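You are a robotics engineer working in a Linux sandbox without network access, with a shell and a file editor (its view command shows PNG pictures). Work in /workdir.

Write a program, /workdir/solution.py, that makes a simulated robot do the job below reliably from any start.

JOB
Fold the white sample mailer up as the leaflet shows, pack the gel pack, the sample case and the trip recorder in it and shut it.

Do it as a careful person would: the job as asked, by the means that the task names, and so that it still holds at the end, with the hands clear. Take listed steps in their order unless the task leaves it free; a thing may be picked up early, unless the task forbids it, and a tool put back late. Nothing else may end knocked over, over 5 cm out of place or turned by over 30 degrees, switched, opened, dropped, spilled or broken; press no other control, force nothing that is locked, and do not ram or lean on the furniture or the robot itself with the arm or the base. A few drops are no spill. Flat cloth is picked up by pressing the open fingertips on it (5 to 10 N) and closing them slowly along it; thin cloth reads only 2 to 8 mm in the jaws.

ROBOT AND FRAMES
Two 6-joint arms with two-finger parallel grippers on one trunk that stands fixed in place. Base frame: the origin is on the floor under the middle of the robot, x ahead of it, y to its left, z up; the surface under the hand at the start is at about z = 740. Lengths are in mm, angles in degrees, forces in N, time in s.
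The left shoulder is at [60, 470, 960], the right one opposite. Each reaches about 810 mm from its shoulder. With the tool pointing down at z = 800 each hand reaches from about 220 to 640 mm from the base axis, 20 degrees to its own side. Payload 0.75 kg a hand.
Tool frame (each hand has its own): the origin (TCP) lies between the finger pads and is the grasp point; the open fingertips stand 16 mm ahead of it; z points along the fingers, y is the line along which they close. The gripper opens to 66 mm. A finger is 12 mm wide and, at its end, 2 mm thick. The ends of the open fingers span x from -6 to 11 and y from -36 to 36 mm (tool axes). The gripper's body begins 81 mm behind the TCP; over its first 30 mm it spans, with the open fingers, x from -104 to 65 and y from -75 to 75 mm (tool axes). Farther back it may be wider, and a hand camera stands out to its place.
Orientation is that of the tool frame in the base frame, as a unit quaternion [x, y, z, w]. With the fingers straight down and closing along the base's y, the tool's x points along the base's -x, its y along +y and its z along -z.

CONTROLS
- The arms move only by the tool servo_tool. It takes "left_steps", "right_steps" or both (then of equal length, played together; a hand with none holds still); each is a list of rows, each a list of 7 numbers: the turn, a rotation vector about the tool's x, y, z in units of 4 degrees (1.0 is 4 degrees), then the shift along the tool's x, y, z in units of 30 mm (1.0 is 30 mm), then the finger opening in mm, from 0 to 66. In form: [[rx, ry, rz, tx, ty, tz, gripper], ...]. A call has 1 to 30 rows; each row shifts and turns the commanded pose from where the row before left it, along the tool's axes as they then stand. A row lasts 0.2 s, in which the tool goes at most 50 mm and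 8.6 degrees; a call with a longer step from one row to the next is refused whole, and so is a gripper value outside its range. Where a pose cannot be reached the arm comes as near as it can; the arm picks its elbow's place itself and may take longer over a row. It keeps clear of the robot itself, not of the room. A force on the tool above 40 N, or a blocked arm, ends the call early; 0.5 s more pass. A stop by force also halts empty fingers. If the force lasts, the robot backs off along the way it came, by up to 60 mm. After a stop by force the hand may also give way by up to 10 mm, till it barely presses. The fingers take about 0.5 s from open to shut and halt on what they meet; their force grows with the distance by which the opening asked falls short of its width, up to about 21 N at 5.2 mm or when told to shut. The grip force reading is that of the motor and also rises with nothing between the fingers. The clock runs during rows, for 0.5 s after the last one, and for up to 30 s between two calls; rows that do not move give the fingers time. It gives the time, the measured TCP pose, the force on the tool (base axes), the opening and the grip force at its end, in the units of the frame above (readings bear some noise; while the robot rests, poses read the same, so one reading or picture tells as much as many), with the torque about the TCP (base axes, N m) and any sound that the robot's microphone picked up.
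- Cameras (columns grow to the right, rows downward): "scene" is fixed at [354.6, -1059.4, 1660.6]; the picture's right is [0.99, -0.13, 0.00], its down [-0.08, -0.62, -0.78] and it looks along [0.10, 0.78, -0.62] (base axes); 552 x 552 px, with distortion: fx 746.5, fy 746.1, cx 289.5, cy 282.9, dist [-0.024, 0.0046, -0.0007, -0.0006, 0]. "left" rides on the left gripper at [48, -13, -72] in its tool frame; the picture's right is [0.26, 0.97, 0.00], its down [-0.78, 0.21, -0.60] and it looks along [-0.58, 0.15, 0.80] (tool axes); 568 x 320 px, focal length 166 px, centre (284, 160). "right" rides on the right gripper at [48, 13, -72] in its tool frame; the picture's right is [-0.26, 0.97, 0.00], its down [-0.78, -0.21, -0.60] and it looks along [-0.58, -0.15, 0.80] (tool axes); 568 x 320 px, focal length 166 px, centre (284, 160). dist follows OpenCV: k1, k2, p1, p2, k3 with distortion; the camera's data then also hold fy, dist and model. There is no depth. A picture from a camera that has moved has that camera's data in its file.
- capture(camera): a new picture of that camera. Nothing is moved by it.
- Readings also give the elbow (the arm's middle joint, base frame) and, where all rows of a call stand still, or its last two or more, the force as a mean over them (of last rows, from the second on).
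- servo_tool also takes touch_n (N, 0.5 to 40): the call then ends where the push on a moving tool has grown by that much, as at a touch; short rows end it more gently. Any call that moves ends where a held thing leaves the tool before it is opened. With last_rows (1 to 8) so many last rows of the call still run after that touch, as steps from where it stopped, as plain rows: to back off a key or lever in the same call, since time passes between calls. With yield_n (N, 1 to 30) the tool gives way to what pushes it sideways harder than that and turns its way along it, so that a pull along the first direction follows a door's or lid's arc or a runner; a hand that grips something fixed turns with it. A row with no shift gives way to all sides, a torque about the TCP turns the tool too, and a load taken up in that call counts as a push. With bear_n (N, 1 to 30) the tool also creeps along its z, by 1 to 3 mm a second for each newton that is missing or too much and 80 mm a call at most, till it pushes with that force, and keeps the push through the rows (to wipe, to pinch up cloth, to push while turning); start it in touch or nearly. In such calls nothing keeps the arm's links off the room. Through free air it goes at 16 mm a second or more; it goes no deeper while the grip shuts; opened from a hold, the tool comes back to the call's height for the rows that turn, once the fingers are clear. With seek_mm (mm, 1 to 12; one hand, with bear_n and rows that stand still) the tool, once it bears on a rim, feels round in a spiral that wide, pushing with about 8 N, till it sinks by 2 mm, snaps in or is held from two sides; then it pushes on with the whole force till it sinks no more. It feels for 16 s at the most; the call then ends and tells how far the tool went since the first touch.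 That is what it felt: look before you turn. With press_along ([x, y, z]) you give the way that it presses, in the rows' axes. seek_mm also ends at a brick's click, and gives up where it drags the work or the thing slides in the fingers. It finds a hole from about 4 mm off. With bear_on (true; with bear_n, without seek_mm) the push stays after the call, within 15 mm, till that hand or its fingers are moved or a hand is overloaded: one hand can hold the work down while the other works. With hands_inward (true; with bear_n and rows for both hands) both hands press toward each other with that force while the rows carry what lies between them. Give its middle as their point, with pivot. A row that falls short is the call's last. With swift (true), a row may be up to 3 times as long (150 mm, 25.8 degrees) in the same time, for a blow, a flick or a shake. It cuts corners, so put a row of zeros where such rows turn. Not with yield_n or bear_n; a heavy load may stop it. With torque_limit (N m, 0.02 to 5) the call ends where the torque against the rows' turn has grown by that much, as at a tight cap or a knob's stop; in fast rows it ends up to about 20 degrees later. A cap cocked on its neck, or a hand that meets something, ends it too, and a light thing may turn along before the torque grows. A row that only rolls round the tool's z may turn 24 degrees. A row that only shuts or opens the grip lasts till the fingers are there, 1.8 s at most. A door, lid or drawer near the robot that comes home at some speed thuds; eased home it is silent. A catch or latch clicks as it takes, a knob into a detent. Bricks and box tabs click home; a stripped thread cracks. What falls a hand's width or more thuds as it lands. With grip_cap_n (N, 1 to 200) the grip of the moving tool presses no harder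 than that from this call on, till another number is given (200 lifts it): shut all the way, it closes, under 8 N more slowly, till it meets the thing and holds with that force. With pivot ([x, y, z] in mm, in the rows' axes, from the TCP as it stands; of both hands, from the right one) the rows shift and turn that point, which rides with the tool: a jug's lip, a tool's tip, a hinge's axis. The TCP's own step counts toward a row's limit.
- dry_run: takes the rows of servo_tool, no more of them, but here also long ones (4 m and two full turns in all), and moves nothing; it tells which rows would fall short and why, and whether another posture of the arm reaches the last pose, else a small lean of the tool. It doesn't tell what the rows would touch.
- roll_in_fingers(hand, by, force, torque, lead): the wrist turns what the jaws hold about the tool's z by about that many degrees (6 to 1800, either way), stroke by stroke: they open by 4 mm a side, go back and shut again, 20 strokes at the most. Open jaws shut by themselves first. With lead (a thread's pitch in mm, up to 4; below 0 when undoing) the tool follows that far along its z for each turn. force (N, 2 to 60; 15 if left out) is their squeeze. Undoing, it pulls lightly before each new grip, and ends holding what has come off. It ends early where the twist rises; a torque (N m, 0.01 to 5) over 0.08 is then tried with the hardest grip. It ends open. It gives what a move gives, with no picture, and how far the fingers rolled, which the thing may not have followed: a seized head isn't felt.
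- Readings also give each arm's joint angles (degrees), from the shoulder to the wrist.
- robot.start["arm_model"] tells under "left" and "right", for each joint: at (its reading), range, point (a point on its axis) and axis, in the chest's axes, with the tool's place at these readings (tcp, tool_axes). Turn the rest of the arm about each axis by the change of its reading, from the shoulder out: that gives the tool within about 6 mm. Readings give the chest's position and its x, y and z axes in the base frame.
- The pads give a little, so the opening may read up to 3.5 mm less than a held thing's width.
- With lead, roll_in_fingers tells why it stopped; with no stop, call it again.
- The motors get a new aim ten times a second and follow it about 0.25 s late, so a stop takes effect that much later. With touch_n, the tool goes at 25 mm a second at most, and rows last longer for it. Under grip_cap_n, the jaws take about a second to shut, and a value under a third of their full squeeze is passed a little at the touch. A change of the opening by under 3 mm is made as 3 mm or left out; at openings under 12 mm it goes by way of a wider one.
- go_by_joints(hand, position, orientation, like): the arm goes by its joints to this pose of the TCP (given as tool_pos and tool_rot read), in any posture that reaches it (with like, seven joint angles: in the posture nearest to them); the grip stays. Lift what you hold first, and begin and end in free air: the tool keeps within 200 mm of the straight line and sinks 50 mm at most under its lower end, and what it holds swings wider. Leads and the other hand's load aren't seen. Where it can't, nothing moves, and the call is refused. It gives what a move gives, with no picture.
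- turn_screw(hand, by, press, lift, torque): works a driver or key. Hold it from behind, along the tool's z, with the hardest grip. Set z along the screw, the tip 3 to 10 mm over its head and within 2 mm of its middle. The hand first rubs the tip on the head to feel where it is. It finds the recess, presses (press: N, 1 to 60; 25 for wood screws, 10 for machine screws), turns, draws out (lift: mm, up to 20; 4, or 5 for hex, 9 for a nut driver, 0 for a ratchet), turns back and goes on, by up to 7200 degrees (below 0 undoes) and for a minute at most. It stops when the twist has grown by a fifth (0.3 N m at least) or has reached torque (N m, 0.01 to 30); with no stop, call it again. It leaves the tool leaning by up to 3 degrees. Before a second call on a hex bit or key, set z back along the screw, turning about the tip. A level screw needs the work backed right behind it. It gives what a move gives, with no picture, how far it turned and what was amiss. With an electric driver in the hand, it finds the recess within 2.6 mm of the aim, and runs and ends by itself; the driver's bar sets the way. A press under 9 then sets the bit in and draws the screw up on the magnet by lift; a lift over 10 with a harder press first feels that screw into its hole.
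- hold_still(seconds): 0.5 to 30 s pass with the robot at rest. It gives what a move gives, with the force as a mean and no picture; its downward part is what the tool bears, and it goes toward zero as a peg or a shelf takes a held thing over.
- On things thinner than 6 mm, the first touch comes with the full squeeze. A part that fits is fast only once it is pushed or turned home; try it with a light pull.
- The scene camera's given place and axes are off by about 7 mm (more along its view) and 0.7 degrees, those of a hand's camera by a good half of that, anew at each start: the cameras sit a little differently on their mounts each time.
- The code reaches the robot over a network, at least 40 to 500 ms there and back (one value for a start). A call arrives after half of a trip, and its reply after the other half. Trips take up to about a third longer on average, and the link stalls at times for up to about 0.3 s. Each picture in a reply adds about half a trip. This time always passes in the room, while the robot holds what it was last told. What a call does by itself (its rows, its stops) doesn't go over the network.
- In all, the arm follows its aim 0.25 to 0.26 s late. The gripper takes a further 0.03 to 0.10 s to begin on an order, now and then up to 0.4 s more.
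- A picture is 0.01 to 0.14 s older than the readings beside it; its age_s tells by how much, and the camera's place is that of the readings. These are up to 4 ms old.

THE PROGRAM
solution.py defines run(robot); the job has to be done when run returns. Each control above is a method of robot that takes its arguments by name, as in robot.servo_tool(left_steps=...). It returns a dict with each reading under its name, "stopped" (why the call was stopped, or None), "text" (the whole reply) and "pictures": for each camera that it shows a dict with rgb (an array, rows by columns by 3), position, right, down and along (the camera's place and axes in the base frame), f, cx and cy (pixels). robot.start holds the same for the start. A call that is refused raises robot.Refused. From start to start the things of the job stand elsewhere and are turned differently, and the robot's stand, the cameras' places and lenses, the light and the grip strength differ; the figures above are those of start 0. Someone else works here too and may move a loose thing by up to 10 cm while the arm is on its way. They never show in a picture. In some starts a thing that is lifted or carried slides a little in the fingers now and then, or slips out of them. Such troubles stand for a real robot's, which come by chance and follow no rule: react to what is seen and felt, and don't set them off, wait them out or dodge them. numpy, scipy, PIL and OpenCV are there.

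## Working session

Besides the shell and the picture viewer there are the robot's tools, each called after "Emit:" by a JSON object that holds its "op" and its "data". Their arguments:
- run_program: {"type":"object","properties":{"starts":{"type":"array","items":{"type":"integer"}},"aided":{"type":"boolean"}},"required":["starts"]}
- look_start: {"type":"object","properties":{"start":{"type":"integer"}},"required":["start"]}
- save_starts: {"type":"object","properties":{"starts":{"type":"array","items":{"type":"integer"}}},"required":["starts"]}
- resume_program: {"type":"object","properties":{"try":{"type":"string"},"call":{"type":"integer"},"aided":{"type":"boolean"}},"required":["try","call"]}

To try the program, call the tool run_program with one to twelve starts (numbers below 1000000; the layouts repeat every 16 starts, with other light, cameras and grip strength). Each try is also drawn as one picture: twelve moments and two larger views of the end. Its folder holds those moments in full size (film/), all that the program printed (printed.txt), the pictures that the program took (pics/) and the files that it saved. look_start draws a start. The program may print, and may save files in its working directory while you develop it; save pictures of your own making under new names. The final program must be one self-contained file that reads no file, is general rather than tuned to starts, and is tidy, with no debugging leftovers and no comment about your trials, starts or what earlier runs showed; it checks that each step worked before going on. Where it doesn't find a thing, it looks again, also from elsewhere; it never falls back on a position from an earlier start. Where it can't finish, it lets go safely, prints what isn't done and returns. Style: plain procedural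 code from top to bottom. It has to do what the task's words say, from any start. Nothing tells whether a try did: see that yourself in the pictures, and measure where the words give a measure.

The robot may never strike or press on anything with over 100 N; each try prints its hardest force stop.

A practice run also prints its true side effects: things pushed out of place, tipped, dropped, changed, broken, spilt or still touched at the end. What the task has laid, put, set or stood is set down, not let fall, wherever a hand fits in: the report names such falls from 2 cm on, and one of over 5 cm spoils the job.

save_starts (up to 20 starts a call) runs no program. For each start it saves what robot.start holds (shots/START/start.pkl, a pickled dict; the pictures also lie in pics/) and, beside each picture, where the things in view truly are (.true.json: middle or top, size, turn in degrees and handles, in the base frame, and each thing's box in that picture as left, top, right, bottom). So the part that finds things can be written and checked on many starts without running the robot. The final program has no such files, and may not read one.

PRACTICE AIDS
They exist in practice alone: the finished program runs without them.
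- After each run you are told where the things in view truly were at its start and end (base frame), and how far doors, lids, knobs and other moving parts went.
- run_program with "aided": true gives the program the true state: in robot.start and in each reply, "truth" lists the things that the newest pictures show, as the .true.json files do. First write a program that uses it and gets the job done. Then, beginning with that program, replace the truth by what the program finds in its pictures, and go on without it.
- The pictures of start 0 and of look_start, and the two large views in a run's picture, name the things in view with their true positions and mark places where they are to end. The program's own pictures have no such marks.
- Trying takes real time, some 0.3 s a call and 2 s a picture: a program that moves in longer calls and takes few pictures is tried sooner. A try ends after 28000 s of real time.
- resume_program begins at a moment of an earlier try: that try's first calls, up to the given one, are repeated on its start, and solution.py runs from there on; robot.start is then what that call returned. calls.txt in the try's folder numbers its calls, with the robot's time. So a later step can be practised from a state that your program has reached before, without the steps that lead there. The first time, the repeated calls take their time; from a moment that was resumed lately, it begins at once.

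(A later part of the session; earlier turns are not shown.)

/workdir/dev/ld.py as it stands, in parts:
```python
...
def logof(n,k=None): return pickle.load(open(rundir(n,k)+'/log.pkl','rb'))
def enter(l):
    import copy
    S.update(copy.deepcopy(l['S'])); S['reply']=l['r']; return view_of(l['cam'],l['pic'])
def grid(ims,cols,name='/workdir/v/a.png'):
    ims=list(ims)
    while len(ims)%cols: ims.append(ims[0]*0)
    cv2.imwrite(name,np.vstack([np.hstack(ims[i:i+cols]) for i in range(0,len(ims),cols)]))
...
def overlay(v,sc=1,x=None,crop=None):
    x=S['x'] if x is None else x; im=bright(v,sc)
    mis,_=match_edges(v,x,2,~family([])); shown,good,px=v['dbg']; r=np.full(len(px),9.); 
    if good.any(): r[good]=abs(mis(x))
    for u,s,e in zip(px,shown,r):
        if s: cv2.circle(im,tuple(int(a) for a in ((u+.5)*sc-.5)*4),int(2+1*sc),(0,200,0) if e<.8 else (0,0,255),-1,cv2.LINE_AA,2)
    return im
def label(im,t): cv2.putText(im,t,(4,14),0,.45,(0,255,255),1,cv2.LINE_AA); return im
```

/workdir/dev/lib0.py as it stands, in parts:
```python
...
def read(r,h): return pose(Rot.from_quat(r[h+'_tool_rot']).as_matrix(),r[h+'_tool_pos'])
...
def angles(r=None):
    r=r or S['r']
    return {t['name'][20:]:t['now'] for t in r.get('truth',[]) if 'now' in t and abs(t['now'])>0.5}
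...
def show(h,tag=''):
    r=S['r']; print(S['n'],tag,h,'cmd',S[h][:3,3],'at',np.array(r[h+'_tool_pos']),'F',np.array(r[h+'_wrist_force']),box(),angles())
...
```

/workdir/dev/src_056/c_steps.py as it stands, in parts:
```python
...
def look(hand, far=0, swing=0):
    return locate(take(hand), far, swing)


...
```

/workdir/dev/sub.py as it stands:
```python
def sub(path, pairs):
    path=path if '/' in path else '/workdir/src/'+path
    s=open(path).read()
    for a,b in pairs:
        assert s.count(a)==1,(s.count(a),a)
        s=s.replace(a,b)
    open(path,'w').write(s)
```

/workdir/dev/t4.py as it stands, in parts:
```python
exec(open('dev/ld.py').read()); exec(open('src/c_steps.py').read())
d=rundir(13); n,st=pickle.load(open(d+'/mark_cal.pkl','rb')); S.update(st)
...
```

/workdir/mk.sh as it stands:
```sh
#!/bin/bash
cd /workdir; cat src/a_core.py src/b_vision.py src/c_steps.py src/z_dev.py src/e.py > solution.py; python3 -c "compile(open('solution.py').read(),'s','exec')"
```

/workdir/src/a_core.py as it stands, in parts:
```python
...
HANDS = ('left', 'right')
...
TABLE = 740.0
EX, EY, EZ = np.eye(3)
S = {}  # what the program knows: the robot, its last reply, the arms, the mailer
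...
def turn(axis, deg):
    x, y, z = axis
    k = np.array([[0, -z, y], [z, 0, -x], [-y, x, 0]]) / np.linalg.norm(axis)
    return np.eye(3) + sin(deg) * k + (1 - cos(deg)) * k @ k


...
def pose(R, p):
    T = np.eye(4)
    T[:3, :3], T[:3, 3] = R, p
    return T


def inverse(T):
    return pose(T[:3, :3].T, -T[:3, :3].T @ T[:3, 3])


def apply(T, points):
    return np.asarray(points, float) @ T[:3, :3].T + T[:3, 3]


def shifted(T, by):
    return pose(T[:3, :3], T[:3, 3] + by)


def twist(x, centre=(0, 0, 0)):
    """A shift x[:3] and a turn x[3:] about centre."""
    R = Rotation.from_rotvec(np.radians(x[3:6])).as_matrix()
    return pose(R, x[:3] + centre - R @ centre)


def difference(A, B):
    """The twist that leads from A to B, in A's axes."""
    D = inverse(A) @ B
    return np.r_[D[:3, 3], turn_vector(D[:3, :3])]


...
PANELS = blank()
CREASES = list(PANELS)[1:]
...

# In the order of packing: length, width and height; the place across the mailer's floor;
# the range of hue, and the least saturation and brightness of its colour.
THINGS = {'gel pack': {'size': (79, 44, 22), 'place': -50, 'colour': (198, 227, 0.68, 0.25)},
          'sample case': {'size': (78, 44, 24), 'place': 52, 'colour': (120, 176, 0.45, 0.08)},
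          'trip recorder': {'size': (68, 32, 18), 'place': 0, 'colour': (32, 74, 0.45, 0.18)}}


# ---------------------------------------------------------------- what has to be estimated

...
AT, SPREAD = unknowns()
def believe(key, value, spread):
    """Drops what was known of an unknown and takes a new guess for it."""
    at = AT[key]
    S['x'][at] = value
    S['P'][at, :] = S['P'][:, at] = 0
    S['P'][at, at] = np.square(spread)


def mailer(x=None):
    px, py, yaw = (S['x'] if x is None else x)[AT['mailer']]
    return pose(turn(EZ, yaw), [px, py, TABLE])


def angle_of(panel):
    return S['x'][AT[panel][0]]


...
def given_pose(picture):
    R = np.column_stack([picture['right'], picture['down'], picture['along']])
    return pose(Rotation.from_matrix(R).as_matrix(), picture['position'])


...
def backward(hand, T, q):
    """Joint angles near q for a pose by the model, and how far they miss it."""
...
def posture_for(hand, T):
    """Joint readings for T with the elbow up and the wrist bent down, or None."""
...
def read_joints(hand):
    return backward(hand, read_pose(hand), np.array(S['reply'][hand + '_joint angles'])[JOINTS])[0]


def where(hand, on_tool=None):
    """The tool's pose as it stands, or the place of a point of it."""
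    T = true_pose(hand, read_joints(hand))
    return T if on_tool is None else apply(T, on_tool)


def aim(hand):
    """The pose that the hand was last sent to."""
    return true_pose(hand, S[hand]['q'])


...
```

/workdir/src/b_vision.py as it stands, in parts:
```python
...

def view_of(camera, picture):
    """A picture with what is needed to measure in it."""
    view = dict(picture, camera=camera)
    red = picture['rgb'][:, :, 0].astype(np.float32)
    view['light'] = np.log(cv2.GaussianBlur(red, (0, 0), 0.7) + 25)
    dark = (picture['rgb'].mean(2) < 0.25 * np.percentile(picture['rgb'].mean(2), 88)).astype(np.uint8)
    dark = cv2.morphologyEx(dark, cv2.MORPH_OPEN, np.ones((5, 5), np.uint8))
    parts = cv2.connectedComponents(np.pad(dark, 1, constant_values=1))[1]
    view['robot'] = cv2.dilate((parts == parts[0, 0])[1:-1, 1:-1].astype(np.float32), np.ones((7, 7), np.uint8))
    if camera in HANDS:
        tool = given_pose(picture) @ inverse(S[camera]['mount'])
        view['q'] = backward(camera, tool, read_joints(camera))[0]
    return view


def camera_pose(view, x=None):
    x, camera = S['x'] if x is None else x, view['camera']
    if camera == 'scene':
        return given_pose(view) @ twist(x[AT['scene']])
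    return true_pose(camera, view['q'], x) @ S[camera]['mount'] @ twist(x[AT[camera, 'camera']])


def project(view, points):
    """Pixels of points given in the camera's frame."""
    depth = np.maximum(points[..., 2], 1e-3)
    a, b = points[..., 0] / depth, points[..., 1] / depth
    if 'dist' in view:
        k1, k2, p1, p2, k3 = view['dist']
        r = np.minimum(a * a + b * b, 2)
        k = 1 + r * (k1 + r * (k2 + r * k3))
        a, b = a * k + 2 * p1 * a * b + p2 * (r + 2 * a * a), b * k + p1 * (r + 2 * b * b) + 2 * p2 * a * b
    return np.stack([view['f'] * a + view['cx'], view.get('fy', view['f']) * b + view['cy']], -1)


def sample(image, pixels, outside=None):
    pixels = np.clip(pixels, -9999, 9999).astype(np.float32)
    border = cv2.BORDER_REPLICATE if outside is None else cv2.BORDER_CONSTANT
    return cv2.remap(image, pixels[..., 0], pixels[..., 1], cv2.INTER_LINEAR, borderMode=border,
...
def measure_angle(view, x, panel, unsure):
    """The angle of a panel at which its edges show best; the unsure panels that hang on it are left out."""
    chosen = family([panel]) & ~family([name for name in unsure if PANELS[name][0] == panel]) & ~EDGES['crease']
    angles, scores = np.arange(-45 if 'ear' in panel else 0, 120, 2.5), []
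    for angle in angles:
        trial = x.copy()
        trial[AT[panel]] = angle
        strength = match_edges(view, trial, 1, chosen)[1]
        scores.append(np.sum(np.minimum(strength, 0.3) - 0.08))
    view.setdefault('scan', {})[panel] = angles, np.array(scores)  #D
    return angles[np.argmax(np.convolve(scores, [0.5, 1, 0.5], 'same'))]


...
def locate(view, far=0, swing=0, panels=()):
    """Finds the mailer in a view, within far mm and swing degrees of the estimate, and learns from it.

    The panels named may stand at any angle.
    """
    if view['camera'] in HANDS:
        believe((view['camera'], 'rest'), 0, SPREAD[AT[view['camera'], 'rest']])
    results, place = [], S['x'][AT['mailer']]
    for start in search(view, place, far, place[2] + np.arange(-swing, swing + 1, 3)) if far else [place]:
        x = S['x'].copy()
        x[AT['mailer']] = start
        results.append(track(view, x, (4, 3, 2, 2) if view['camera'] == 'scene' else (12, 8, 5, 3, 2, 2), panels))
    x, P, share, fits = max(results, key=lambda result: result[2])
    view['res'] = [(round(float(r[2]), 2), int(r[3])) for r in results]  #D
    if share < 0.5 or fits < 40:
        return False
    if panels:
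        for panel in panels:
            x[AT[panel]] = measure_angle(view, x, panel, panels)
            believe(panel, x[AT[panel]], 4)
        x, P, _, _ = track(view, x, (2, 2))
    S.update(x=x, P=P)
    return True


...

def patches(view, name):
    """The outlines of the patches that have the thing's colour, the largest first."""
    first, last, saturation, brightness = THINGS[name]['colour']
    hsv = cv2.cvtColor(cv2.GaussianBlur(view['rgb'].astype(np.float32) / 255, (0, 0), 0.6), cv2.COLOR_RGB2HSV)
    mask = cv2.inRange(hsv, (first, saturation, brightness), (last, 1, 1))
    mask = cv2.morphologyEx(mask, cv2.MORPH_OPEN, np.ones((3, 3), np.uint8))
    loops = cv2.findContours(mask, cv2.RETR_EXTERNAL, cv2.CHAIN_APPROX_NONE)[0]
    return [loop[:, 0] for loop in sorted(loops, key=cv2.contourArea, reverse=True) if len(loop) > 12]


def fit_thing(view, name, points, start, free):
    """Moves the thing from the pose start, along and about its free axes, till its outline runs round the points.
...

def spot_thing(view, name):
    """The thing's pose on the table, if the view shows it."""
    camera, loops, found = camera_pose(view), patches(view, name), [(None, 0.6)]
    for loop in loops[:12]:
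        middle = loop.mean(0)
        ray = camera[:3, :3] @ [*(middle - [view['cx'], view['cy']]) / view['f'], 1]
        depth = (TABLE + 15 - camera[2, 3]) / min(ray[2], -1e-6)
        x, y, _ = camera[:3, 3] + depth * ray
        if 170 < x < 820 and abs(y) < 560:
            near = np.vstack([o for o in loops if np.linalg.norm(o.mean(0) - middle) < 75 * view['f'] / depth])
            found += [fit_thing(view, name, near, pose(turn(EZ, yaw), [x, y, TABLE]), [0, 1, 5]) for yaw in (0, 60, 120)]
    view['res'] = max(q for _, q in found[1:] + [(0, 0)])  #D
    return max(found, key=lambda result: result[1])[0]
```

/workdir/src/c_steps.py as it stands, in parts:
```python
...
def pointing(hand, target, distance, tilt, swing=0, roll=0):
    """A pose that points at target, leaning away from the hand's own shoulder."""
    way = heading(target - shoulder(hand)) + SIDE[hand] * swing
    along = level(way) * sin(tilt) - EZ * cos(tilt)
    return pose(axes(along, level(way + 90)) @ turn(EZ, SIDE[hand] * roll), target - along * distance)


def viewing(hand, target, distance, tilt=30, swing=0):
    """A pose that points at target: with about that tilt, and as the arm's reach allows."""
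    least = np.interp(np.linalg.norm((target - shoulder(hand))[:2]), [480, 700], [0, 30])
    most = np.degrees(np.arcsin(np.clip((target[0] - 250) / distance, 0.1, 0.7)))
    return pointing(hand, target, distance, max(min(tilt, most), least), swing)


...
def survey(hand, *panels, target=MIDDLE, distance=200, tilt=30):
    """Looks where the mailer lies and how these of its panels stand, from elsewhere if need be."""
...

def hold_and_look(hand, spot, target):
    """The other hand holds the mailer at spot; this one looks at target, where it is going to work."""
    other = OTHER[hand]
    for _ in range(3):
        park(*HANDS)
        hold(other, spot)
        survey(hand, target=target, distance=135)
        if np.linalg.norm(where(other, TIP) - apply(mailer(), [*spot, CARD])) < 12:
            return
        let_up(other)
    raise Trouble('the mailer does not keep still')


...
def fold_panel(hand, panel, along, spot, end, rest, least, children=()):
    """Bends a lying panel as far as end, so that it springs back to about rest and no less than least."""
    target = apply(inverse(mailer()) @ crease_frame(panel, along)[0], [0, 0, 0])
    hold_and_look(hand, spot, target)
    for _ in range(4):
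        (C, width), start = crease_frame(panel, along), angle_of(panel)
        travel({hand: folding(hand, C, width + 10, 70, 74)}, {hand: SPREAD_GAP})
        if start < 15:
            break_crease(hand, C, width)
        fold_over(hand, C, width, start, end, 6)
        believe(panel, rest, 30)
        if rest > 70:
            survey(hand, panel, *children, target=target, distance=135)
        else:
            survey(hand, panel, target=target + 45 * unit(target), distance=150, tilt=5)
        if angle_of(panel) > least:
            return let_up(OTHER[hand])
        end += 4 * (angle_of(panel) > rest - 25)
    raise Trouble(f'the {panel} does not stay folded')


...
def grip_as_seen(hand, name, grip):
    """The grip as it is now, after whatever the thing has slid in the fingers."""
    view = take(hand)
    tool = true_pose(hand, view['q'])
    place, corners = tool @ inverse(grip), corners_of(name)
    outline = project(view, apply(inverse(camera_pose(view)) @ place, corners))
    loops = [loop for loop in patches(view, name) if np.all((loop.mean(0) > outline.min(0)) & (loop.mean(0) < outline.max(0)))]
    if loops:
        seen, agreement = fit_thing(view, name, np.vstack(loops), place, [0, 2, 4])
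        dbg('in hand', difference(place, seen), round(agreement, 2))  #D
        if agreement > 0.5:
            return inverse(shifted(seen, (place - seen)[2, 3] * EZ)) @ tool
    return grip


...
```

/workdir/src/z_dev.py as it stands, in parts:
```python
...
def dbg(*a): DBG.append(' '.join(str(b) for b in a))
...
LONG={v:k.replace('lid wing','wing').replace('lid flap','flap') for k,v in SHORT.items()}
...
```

View /workdir/v/a.png

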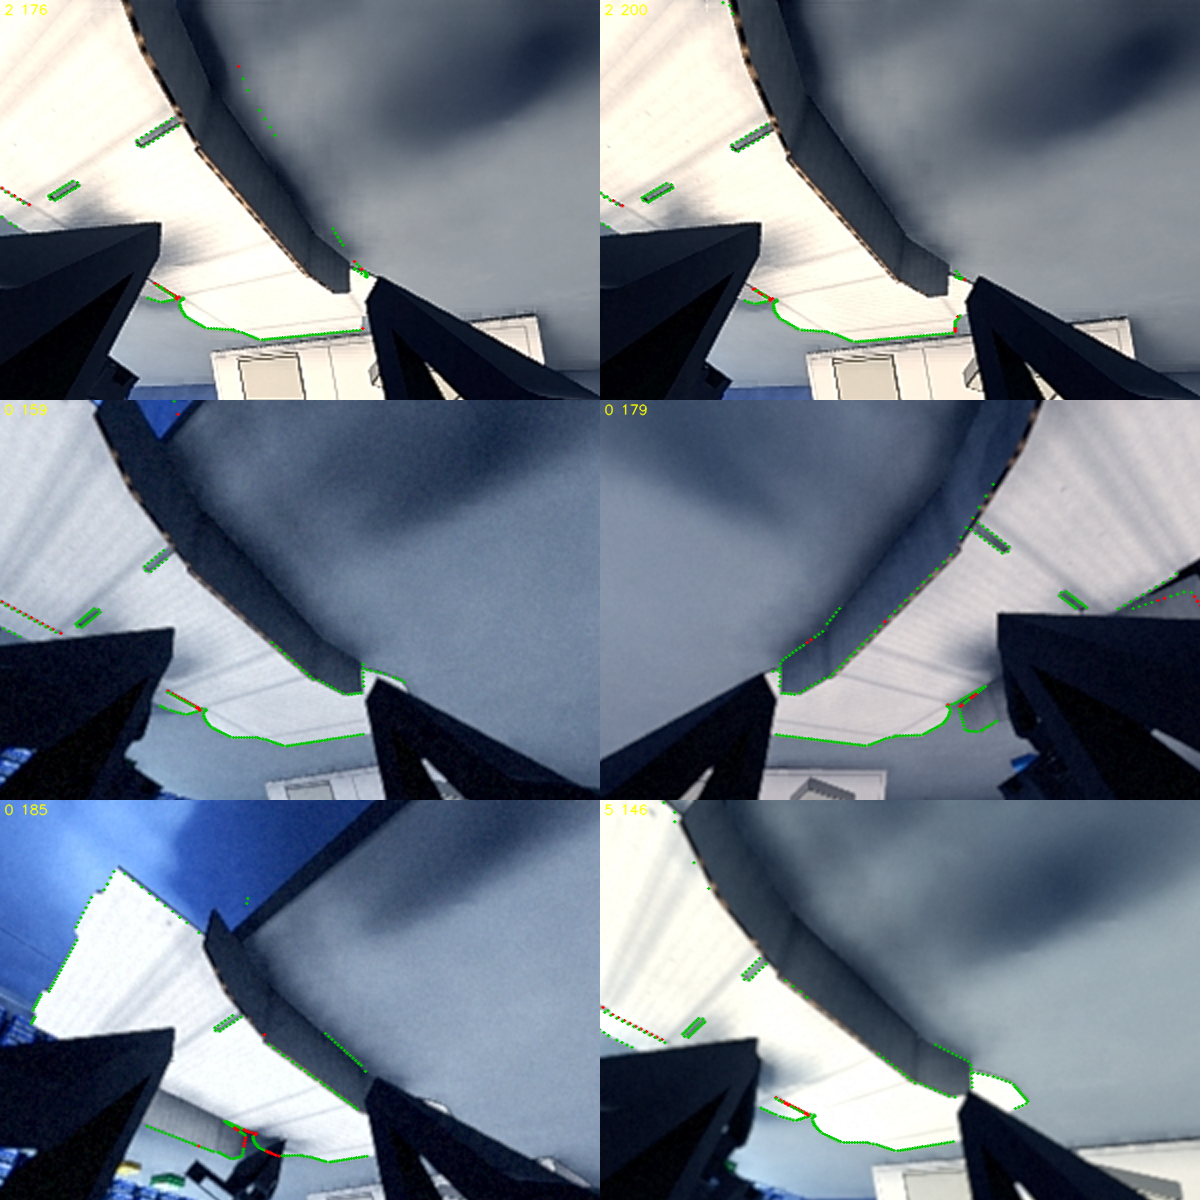

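```bash
cd /workdir; python3 - <<'E'
exec(open('dev/sub.py').read())
s=open('src/b_vision.py').read()
a=s.index('def view_of'); b=s.index('def camera_pose')
s=s[:a]+'''def view_of(camera, picture):
    """A picture with what is needed to measure in it."""
    view = dict(picture, camera=camera)
    red = picture['rgb'][:, :, 0].astype(np.float32)
    view['light'] = np.log(cv2.GaussianBlur(red, (0, 0), 0.7) + 25)
    dark = (picture['rgb'].mean(2) < 0.25 * np.percentile(picture['rgb'].mean(2), 88)).astype(np.uint8)
    if camera in HANDS:
        tool = given_pose(picture) @ inverse(S[camera]['mount'])
        view['q'] = backward(camera, tool, read_joints(camera))[0]
        dark *= about_hands(view)
    dark = cv2.morphologyEx(dark, cv2.MORPH_OPEN, np.ones((5, 5), np.uint8))
    view['robot'] = cv2.dilate(dark, np.ones((7, 7), np.uint8)).astype(np.float32)
    return view


def about_hands(view):
    """The part of a picture in which a hand may show."""
    rows, columns = np.indices(view['light'].shape, np.float32)
    rays = np.dstack([columns - view['cx'], rows - view['cy'], np.full_like(rows, view['f'])])
    rays /= np.linalg.norm(rays, axis=2, keepdims=True)
    near = np.zeros(rows.shape, bool)
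    for hand in HANDS:
        half = S['reply'][hand + '_finger_gap'] / 2
        balls = [(4, s * (half + 1 + 0.25 * d), 12 - d, 11 + 0.55 * d) for s in (1, -1) for d in (0, 8, 18, 30, 45, 60)]
        if hand == view['camera']:
            T = inverse(S[hand]['mount'] @ twist(S['x'][AT[hand, 'camera']]))
            balls += [(-30, y, -60, 50) for y in (-70, 0, 70)]
        else:
            T = inverse(camera_pose(view)) @ where(hand)
            balls += [(0, 0, -90, 90), (-80, 0, -120, 60), (0, 0, -180, 70)]
        for *centre, radius in balls:
            centre = apply(T, centre).astype(np.float32)
            near |= rays @ centre > np.sqrt(max(centre @ centre - radius ** 2, 0))
    return near


'''+s[b:]
open('src/b_vision.py','w').write(s)
sub('b_vision.py',[('''    """The angle of a panel at which its edges show best; the unsure panels that hang on it are left out."""
''','''    """The angle of a panel at which its edges show best, or None; the unsure panels that hang on it are left out."""
'''),
('''    return angles[np.argmax(np.convolve(scores, [0.5, 1, 0.5], 'same'))]
''','''    best = np.argmax(np.convolve(scores, [0.5, 1, 0.5], 'same') - ((angles - x[AT[panel]]) / 60) ** 2)
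    return angles[best] if scores[best] > 0.8 else None
'''),
('''    The panels named may stand at any angle.
''','''    The panels named may stand at any angle; the first of them has to show.
'''),
('''            x[AT[panel]] = measure_angle(view, x, panel, panels)
            believe(panel, x[AT[panel]], 4)
''','''            angle = measure_angle(view, x, panel, panels)
            if angle is not None:
                x[AT[panel]] = angle
                believe(panel, angle, 4)
            elif panel == panels[0]:
                return False
'''),
('''def patches(view, name):
    """The outlines of the patches that have the thing's colour, the largest first."""
    first, last, saturation, brightness = THINGS[name]['colour']
''','''def patches(view, name, saturation):
    """The outlines of the patches that have the thing's colour, the largest first."""
    first, last, brightness = THINGS[name]['colour']
'''),
])
s=open('src/b_vision.py').read()
a=s.index('def spot_thing')
s=s[:a]+'''def spot_thing(view, name):
    """The thing's pose on the table, if the view shows it. Glare pales its colour, so paler shades are tried too."""
    camera, found = camera_pose(view), [(None, 0.6)]
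    for saturation in THINGS[name]['shades']:
        loops, tried = patches(view, name, saturation), []
        for loop in loops[:12]:
            middle = loop.mean(0)
            ray = camera[:3, :3] @ [*(middle - [view['cx'], view['cy']]) / view['f'], 1]
            depth = (TABLE + 15 - camera[2, 3]) / min(ray[2], -1e-6)
            x, y, _ = camera[:3, 3] + depth * ray
            near = [i for i, o in enumerate(loops) if np.linalg.norm(o.mean(0) - middle) < 75 * view['f'] / depth]
            if 170 < x < 820 and abs(y) < 560 and near not in tried:
                tried.append(near)
                found += [fit_thing(view, name, np.vstack([loops[i] for i in near]), pose(turn(EZ, yaw), [x, y, TABLE]), [0, 1, 5])
                          for yaw in (0, 60, 120)]
        if max(agreement for _, agreement in found) > 0.92:
            break
    view['res'] = max(q for _, q in found[1:] + [(0, 0)])  #D
    return max(found, key=lambda result: result[1])[0]
'''
open('src/b_vision.py','w').write(s)
s=open('src/a_core.py').read()
a=s.index("# In the order of packing"); b=s.index('# ---------------------------------------------------------------- what has to be')
s=s[:a]+'''# In the order of packing: length, width and height; the place across the mailer's floor;
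# the range of hue and the least brightness of its colour; how saturated that may look.
THINGS = {'gel pack': {'size': (79, 44, 22), 'place': -50, 'colour': (195, 227, 0.2), 'shades': (0.68, 0.55, 0.42, 0.8, 0.3)},
          'sample case': {'size': (78, 44, 24), 'place': 52, 'colour': (120, 176, 0.08), 'shades': (0.45, 0.3, 0.18)},
          'trip recorder': {'size': (68, 32, 18), 'place': 0, 'colour': (32, 80, 0.15), 'shades': (0.4, 0.25, 0.14)}}


'''+s[b:]
open('src/a_core.py','w').write(s)
sub('c_steps.py',[('''    loops = [loop for loop in patches(view, name) if np.all((loop.mean(0) > outline.min(0)) & (loop.mean(0) < outline.max(0)))]
    if loops:
        seen, agreement = fit_thing(view, name, np.vstack(loops), place, [0, 2, 4])
        dbg('in hand', difference(place, seen), round(agreement, 2))  #D
        if agreement > 0.5:
            return inverse(shifted(seen, (place - seen)[2, 3] * EZ)) @ tool
    return grip
''','''    found = [(place, 0.6)]
    for saturation in THINGS[name]['shades']:
        loops = [loop for loop in patches(view, name, saturation)
                 if np.all((loop.mean(0) > outline.min(0)) & (loop.mean(0) < outline.max(0)))]
        found += [fit_thing(view, name, np.vstack(loops), place, [0, 2, 4])] if loops else []
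    seen = max(found, key=lambda result: result[1])[0]
    dbg('in hand', difference(place, seen), [round(float(q), 2) for _, q in found], TRUE.get(name, {}).get('tilt'))  #D
    return inverse(shifted(seen, (place - seen)[2, 3] * EZ)) @ tool
'''),
('''    return pointing(hand, target, distance, max(min(tilt, most), least), swing)
''','''    poses = [pointing(hand, target, distance, max(min(tilt, most), least) + more, swing) for more in (0, -10, 10, -20, 20)]
    return next((T for T in poses if posture_for(hand, T) is not None), aim(hand))
'''),
('''def hold_and_look(hand, spot, target):''','''def hold_and_look(hand, spot, target, *panels):'''),
("survey(hand, target=target, distance=135)","survey(hand, *panels, target=target, distance=135)"),
('''    hold_and_look(hand, spot, target)
    for _ in range(3):
        twist_ear''','''    hold_and_look(hand, spot, target, ear)
    for _ in range(3):
        twist_ear'''),
('''        believe(panel, rest, 30)
''','''        believe(panel, rest, 30)
        for child in children:
            believe(child, -18, 12)
'''),
])
E
cat > dev/t12.py <<'E'
exec(open('/workdir/dev/ld.py').read())
import sys,time
ims=[]
for n,k in eval(sys.argv[1]):
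    for l in logof(n,k):
        if l.get('panels') or ('fold_ear' in l['tag'] and 'panels' in l):
            v=enter(l); P=l['panels']
            if not P:
                P=[min([c for c in CREASES if 'ear' in c and c.startswith(l['cam'])],key=lambda c:np.linalg.norm(apply(mailer(),[PANELS[PANELS[c][0]][1][0],PANELS[c][1][1],0])-apply(where(l['cam']),[0,0,135])))]
            ok=_locate(v,panels=P)
            print(n,k,l['n'],ok,v['res'],' '.join('%s %d/%s(%.1f)'%(p,angle_of(p),l['angles'].get([a for a,b in LONG.items() if b==p][0]),v['scan'][p][1].max() if p in v.get('scan',{}) else 0) for p in P))
            im=overlay(v); m=v['robot']>0.5; im[m]=(im[m]*0.6+np.array([0,0,70])).astype(np.uint8); ims.append(label(im,'%d %d'%(k,l['n'])))
grid(ims[::max(len(ims)//12,1)][:12],3)
E
python3 dev/t12.py "[(58,0),(58,2),(58,5)]"
```

```text
58 0 159 True [(0.89, 202)] left side 87/86.9(5.1) left front ear -12/-14.8(4.3) left back ear -13/-14.8(6.8)
58 0 179 True [(0.94, 166)] right side 87/87.2(4.2) right front ear -12/-16.2(2.4) right back ear -15/-16.2(5.1)
58 2 176 True [(0.91, 203)] left side 86/86.4(5.7) left front ear -13/-13.4(3.6) left back ear -12/-13.4(6.8)
58 2 184 True [(0.92, 216)] left side 88/88.3(5.7) left front ear -14/-17.2(3.1) left back ear -16/-17.2(6.8)
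58 2 192 True [(0.91, 214)] left side 88/88.6(5.7) left front ear -14/-18.1(3.5) left back ear -16/-18.1(6.8)
58 2 200 True [(0.92, 214)] left side 88/89.3(5.1) left front ear -20/-21.1(3.4) left back ear -20/-21.1(6.8)
58 5 146 True [(0.89, 218)] left side 87/87.6(5.7) left front ear -15/-18.0(3.4) left back ear -17/-18.0(5.6)
58 5 166 True [(0.94, 216)] right side 88/87.7(5.7) right front ear -14/-18.1(2.7) right back ear -17/-18.1(6.4)
58 5 181 True [(0.93, 241)] left front ear 82/81.8(6.7)
58 5 197 True [(0.95, 204)] right front ear 81/80.3(6.4)
58 5 212 True [(0.95, 255)] left back ear 84/82.8(5.1)
58 5 227 True [(0.94, 212)] right back ear 84/83.0(5.5)
58 5 257 True [(0.9, 128)] left wing 3/3.6(6.5)
58 5 270 True [(0.91, 131)] left wing 102/101.7(6.0)
58 5 289 True [(0.85, 111)] right wing -1/2.9(3.4)
58 5 302 True [(0.93, 123)] right wing 99/99.9(6.3)
58 5 331 True [(0.79, 123)] flap 56/53.4(9.4)
58 5 349 True [(0.82, 186)] front wall 2/0.5(1.6) wall top 0/1.5(0.2) inner wall 2/-0.4(6.3)
58 5 361 True [(0.85, 170)] front wall 94/38.5(2.1) wall top 117/3.7(0.1) inner wall 73/1.4(1.6)
58 5 390 True [(0.9, 215)] front wall 94/89.4(3.5) wall top 88/79.7(0.4) inner wall 107/99.2(5.9)
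58 5 417 True [(0.82, 174)] back wall 44/44.3(8.0)
```

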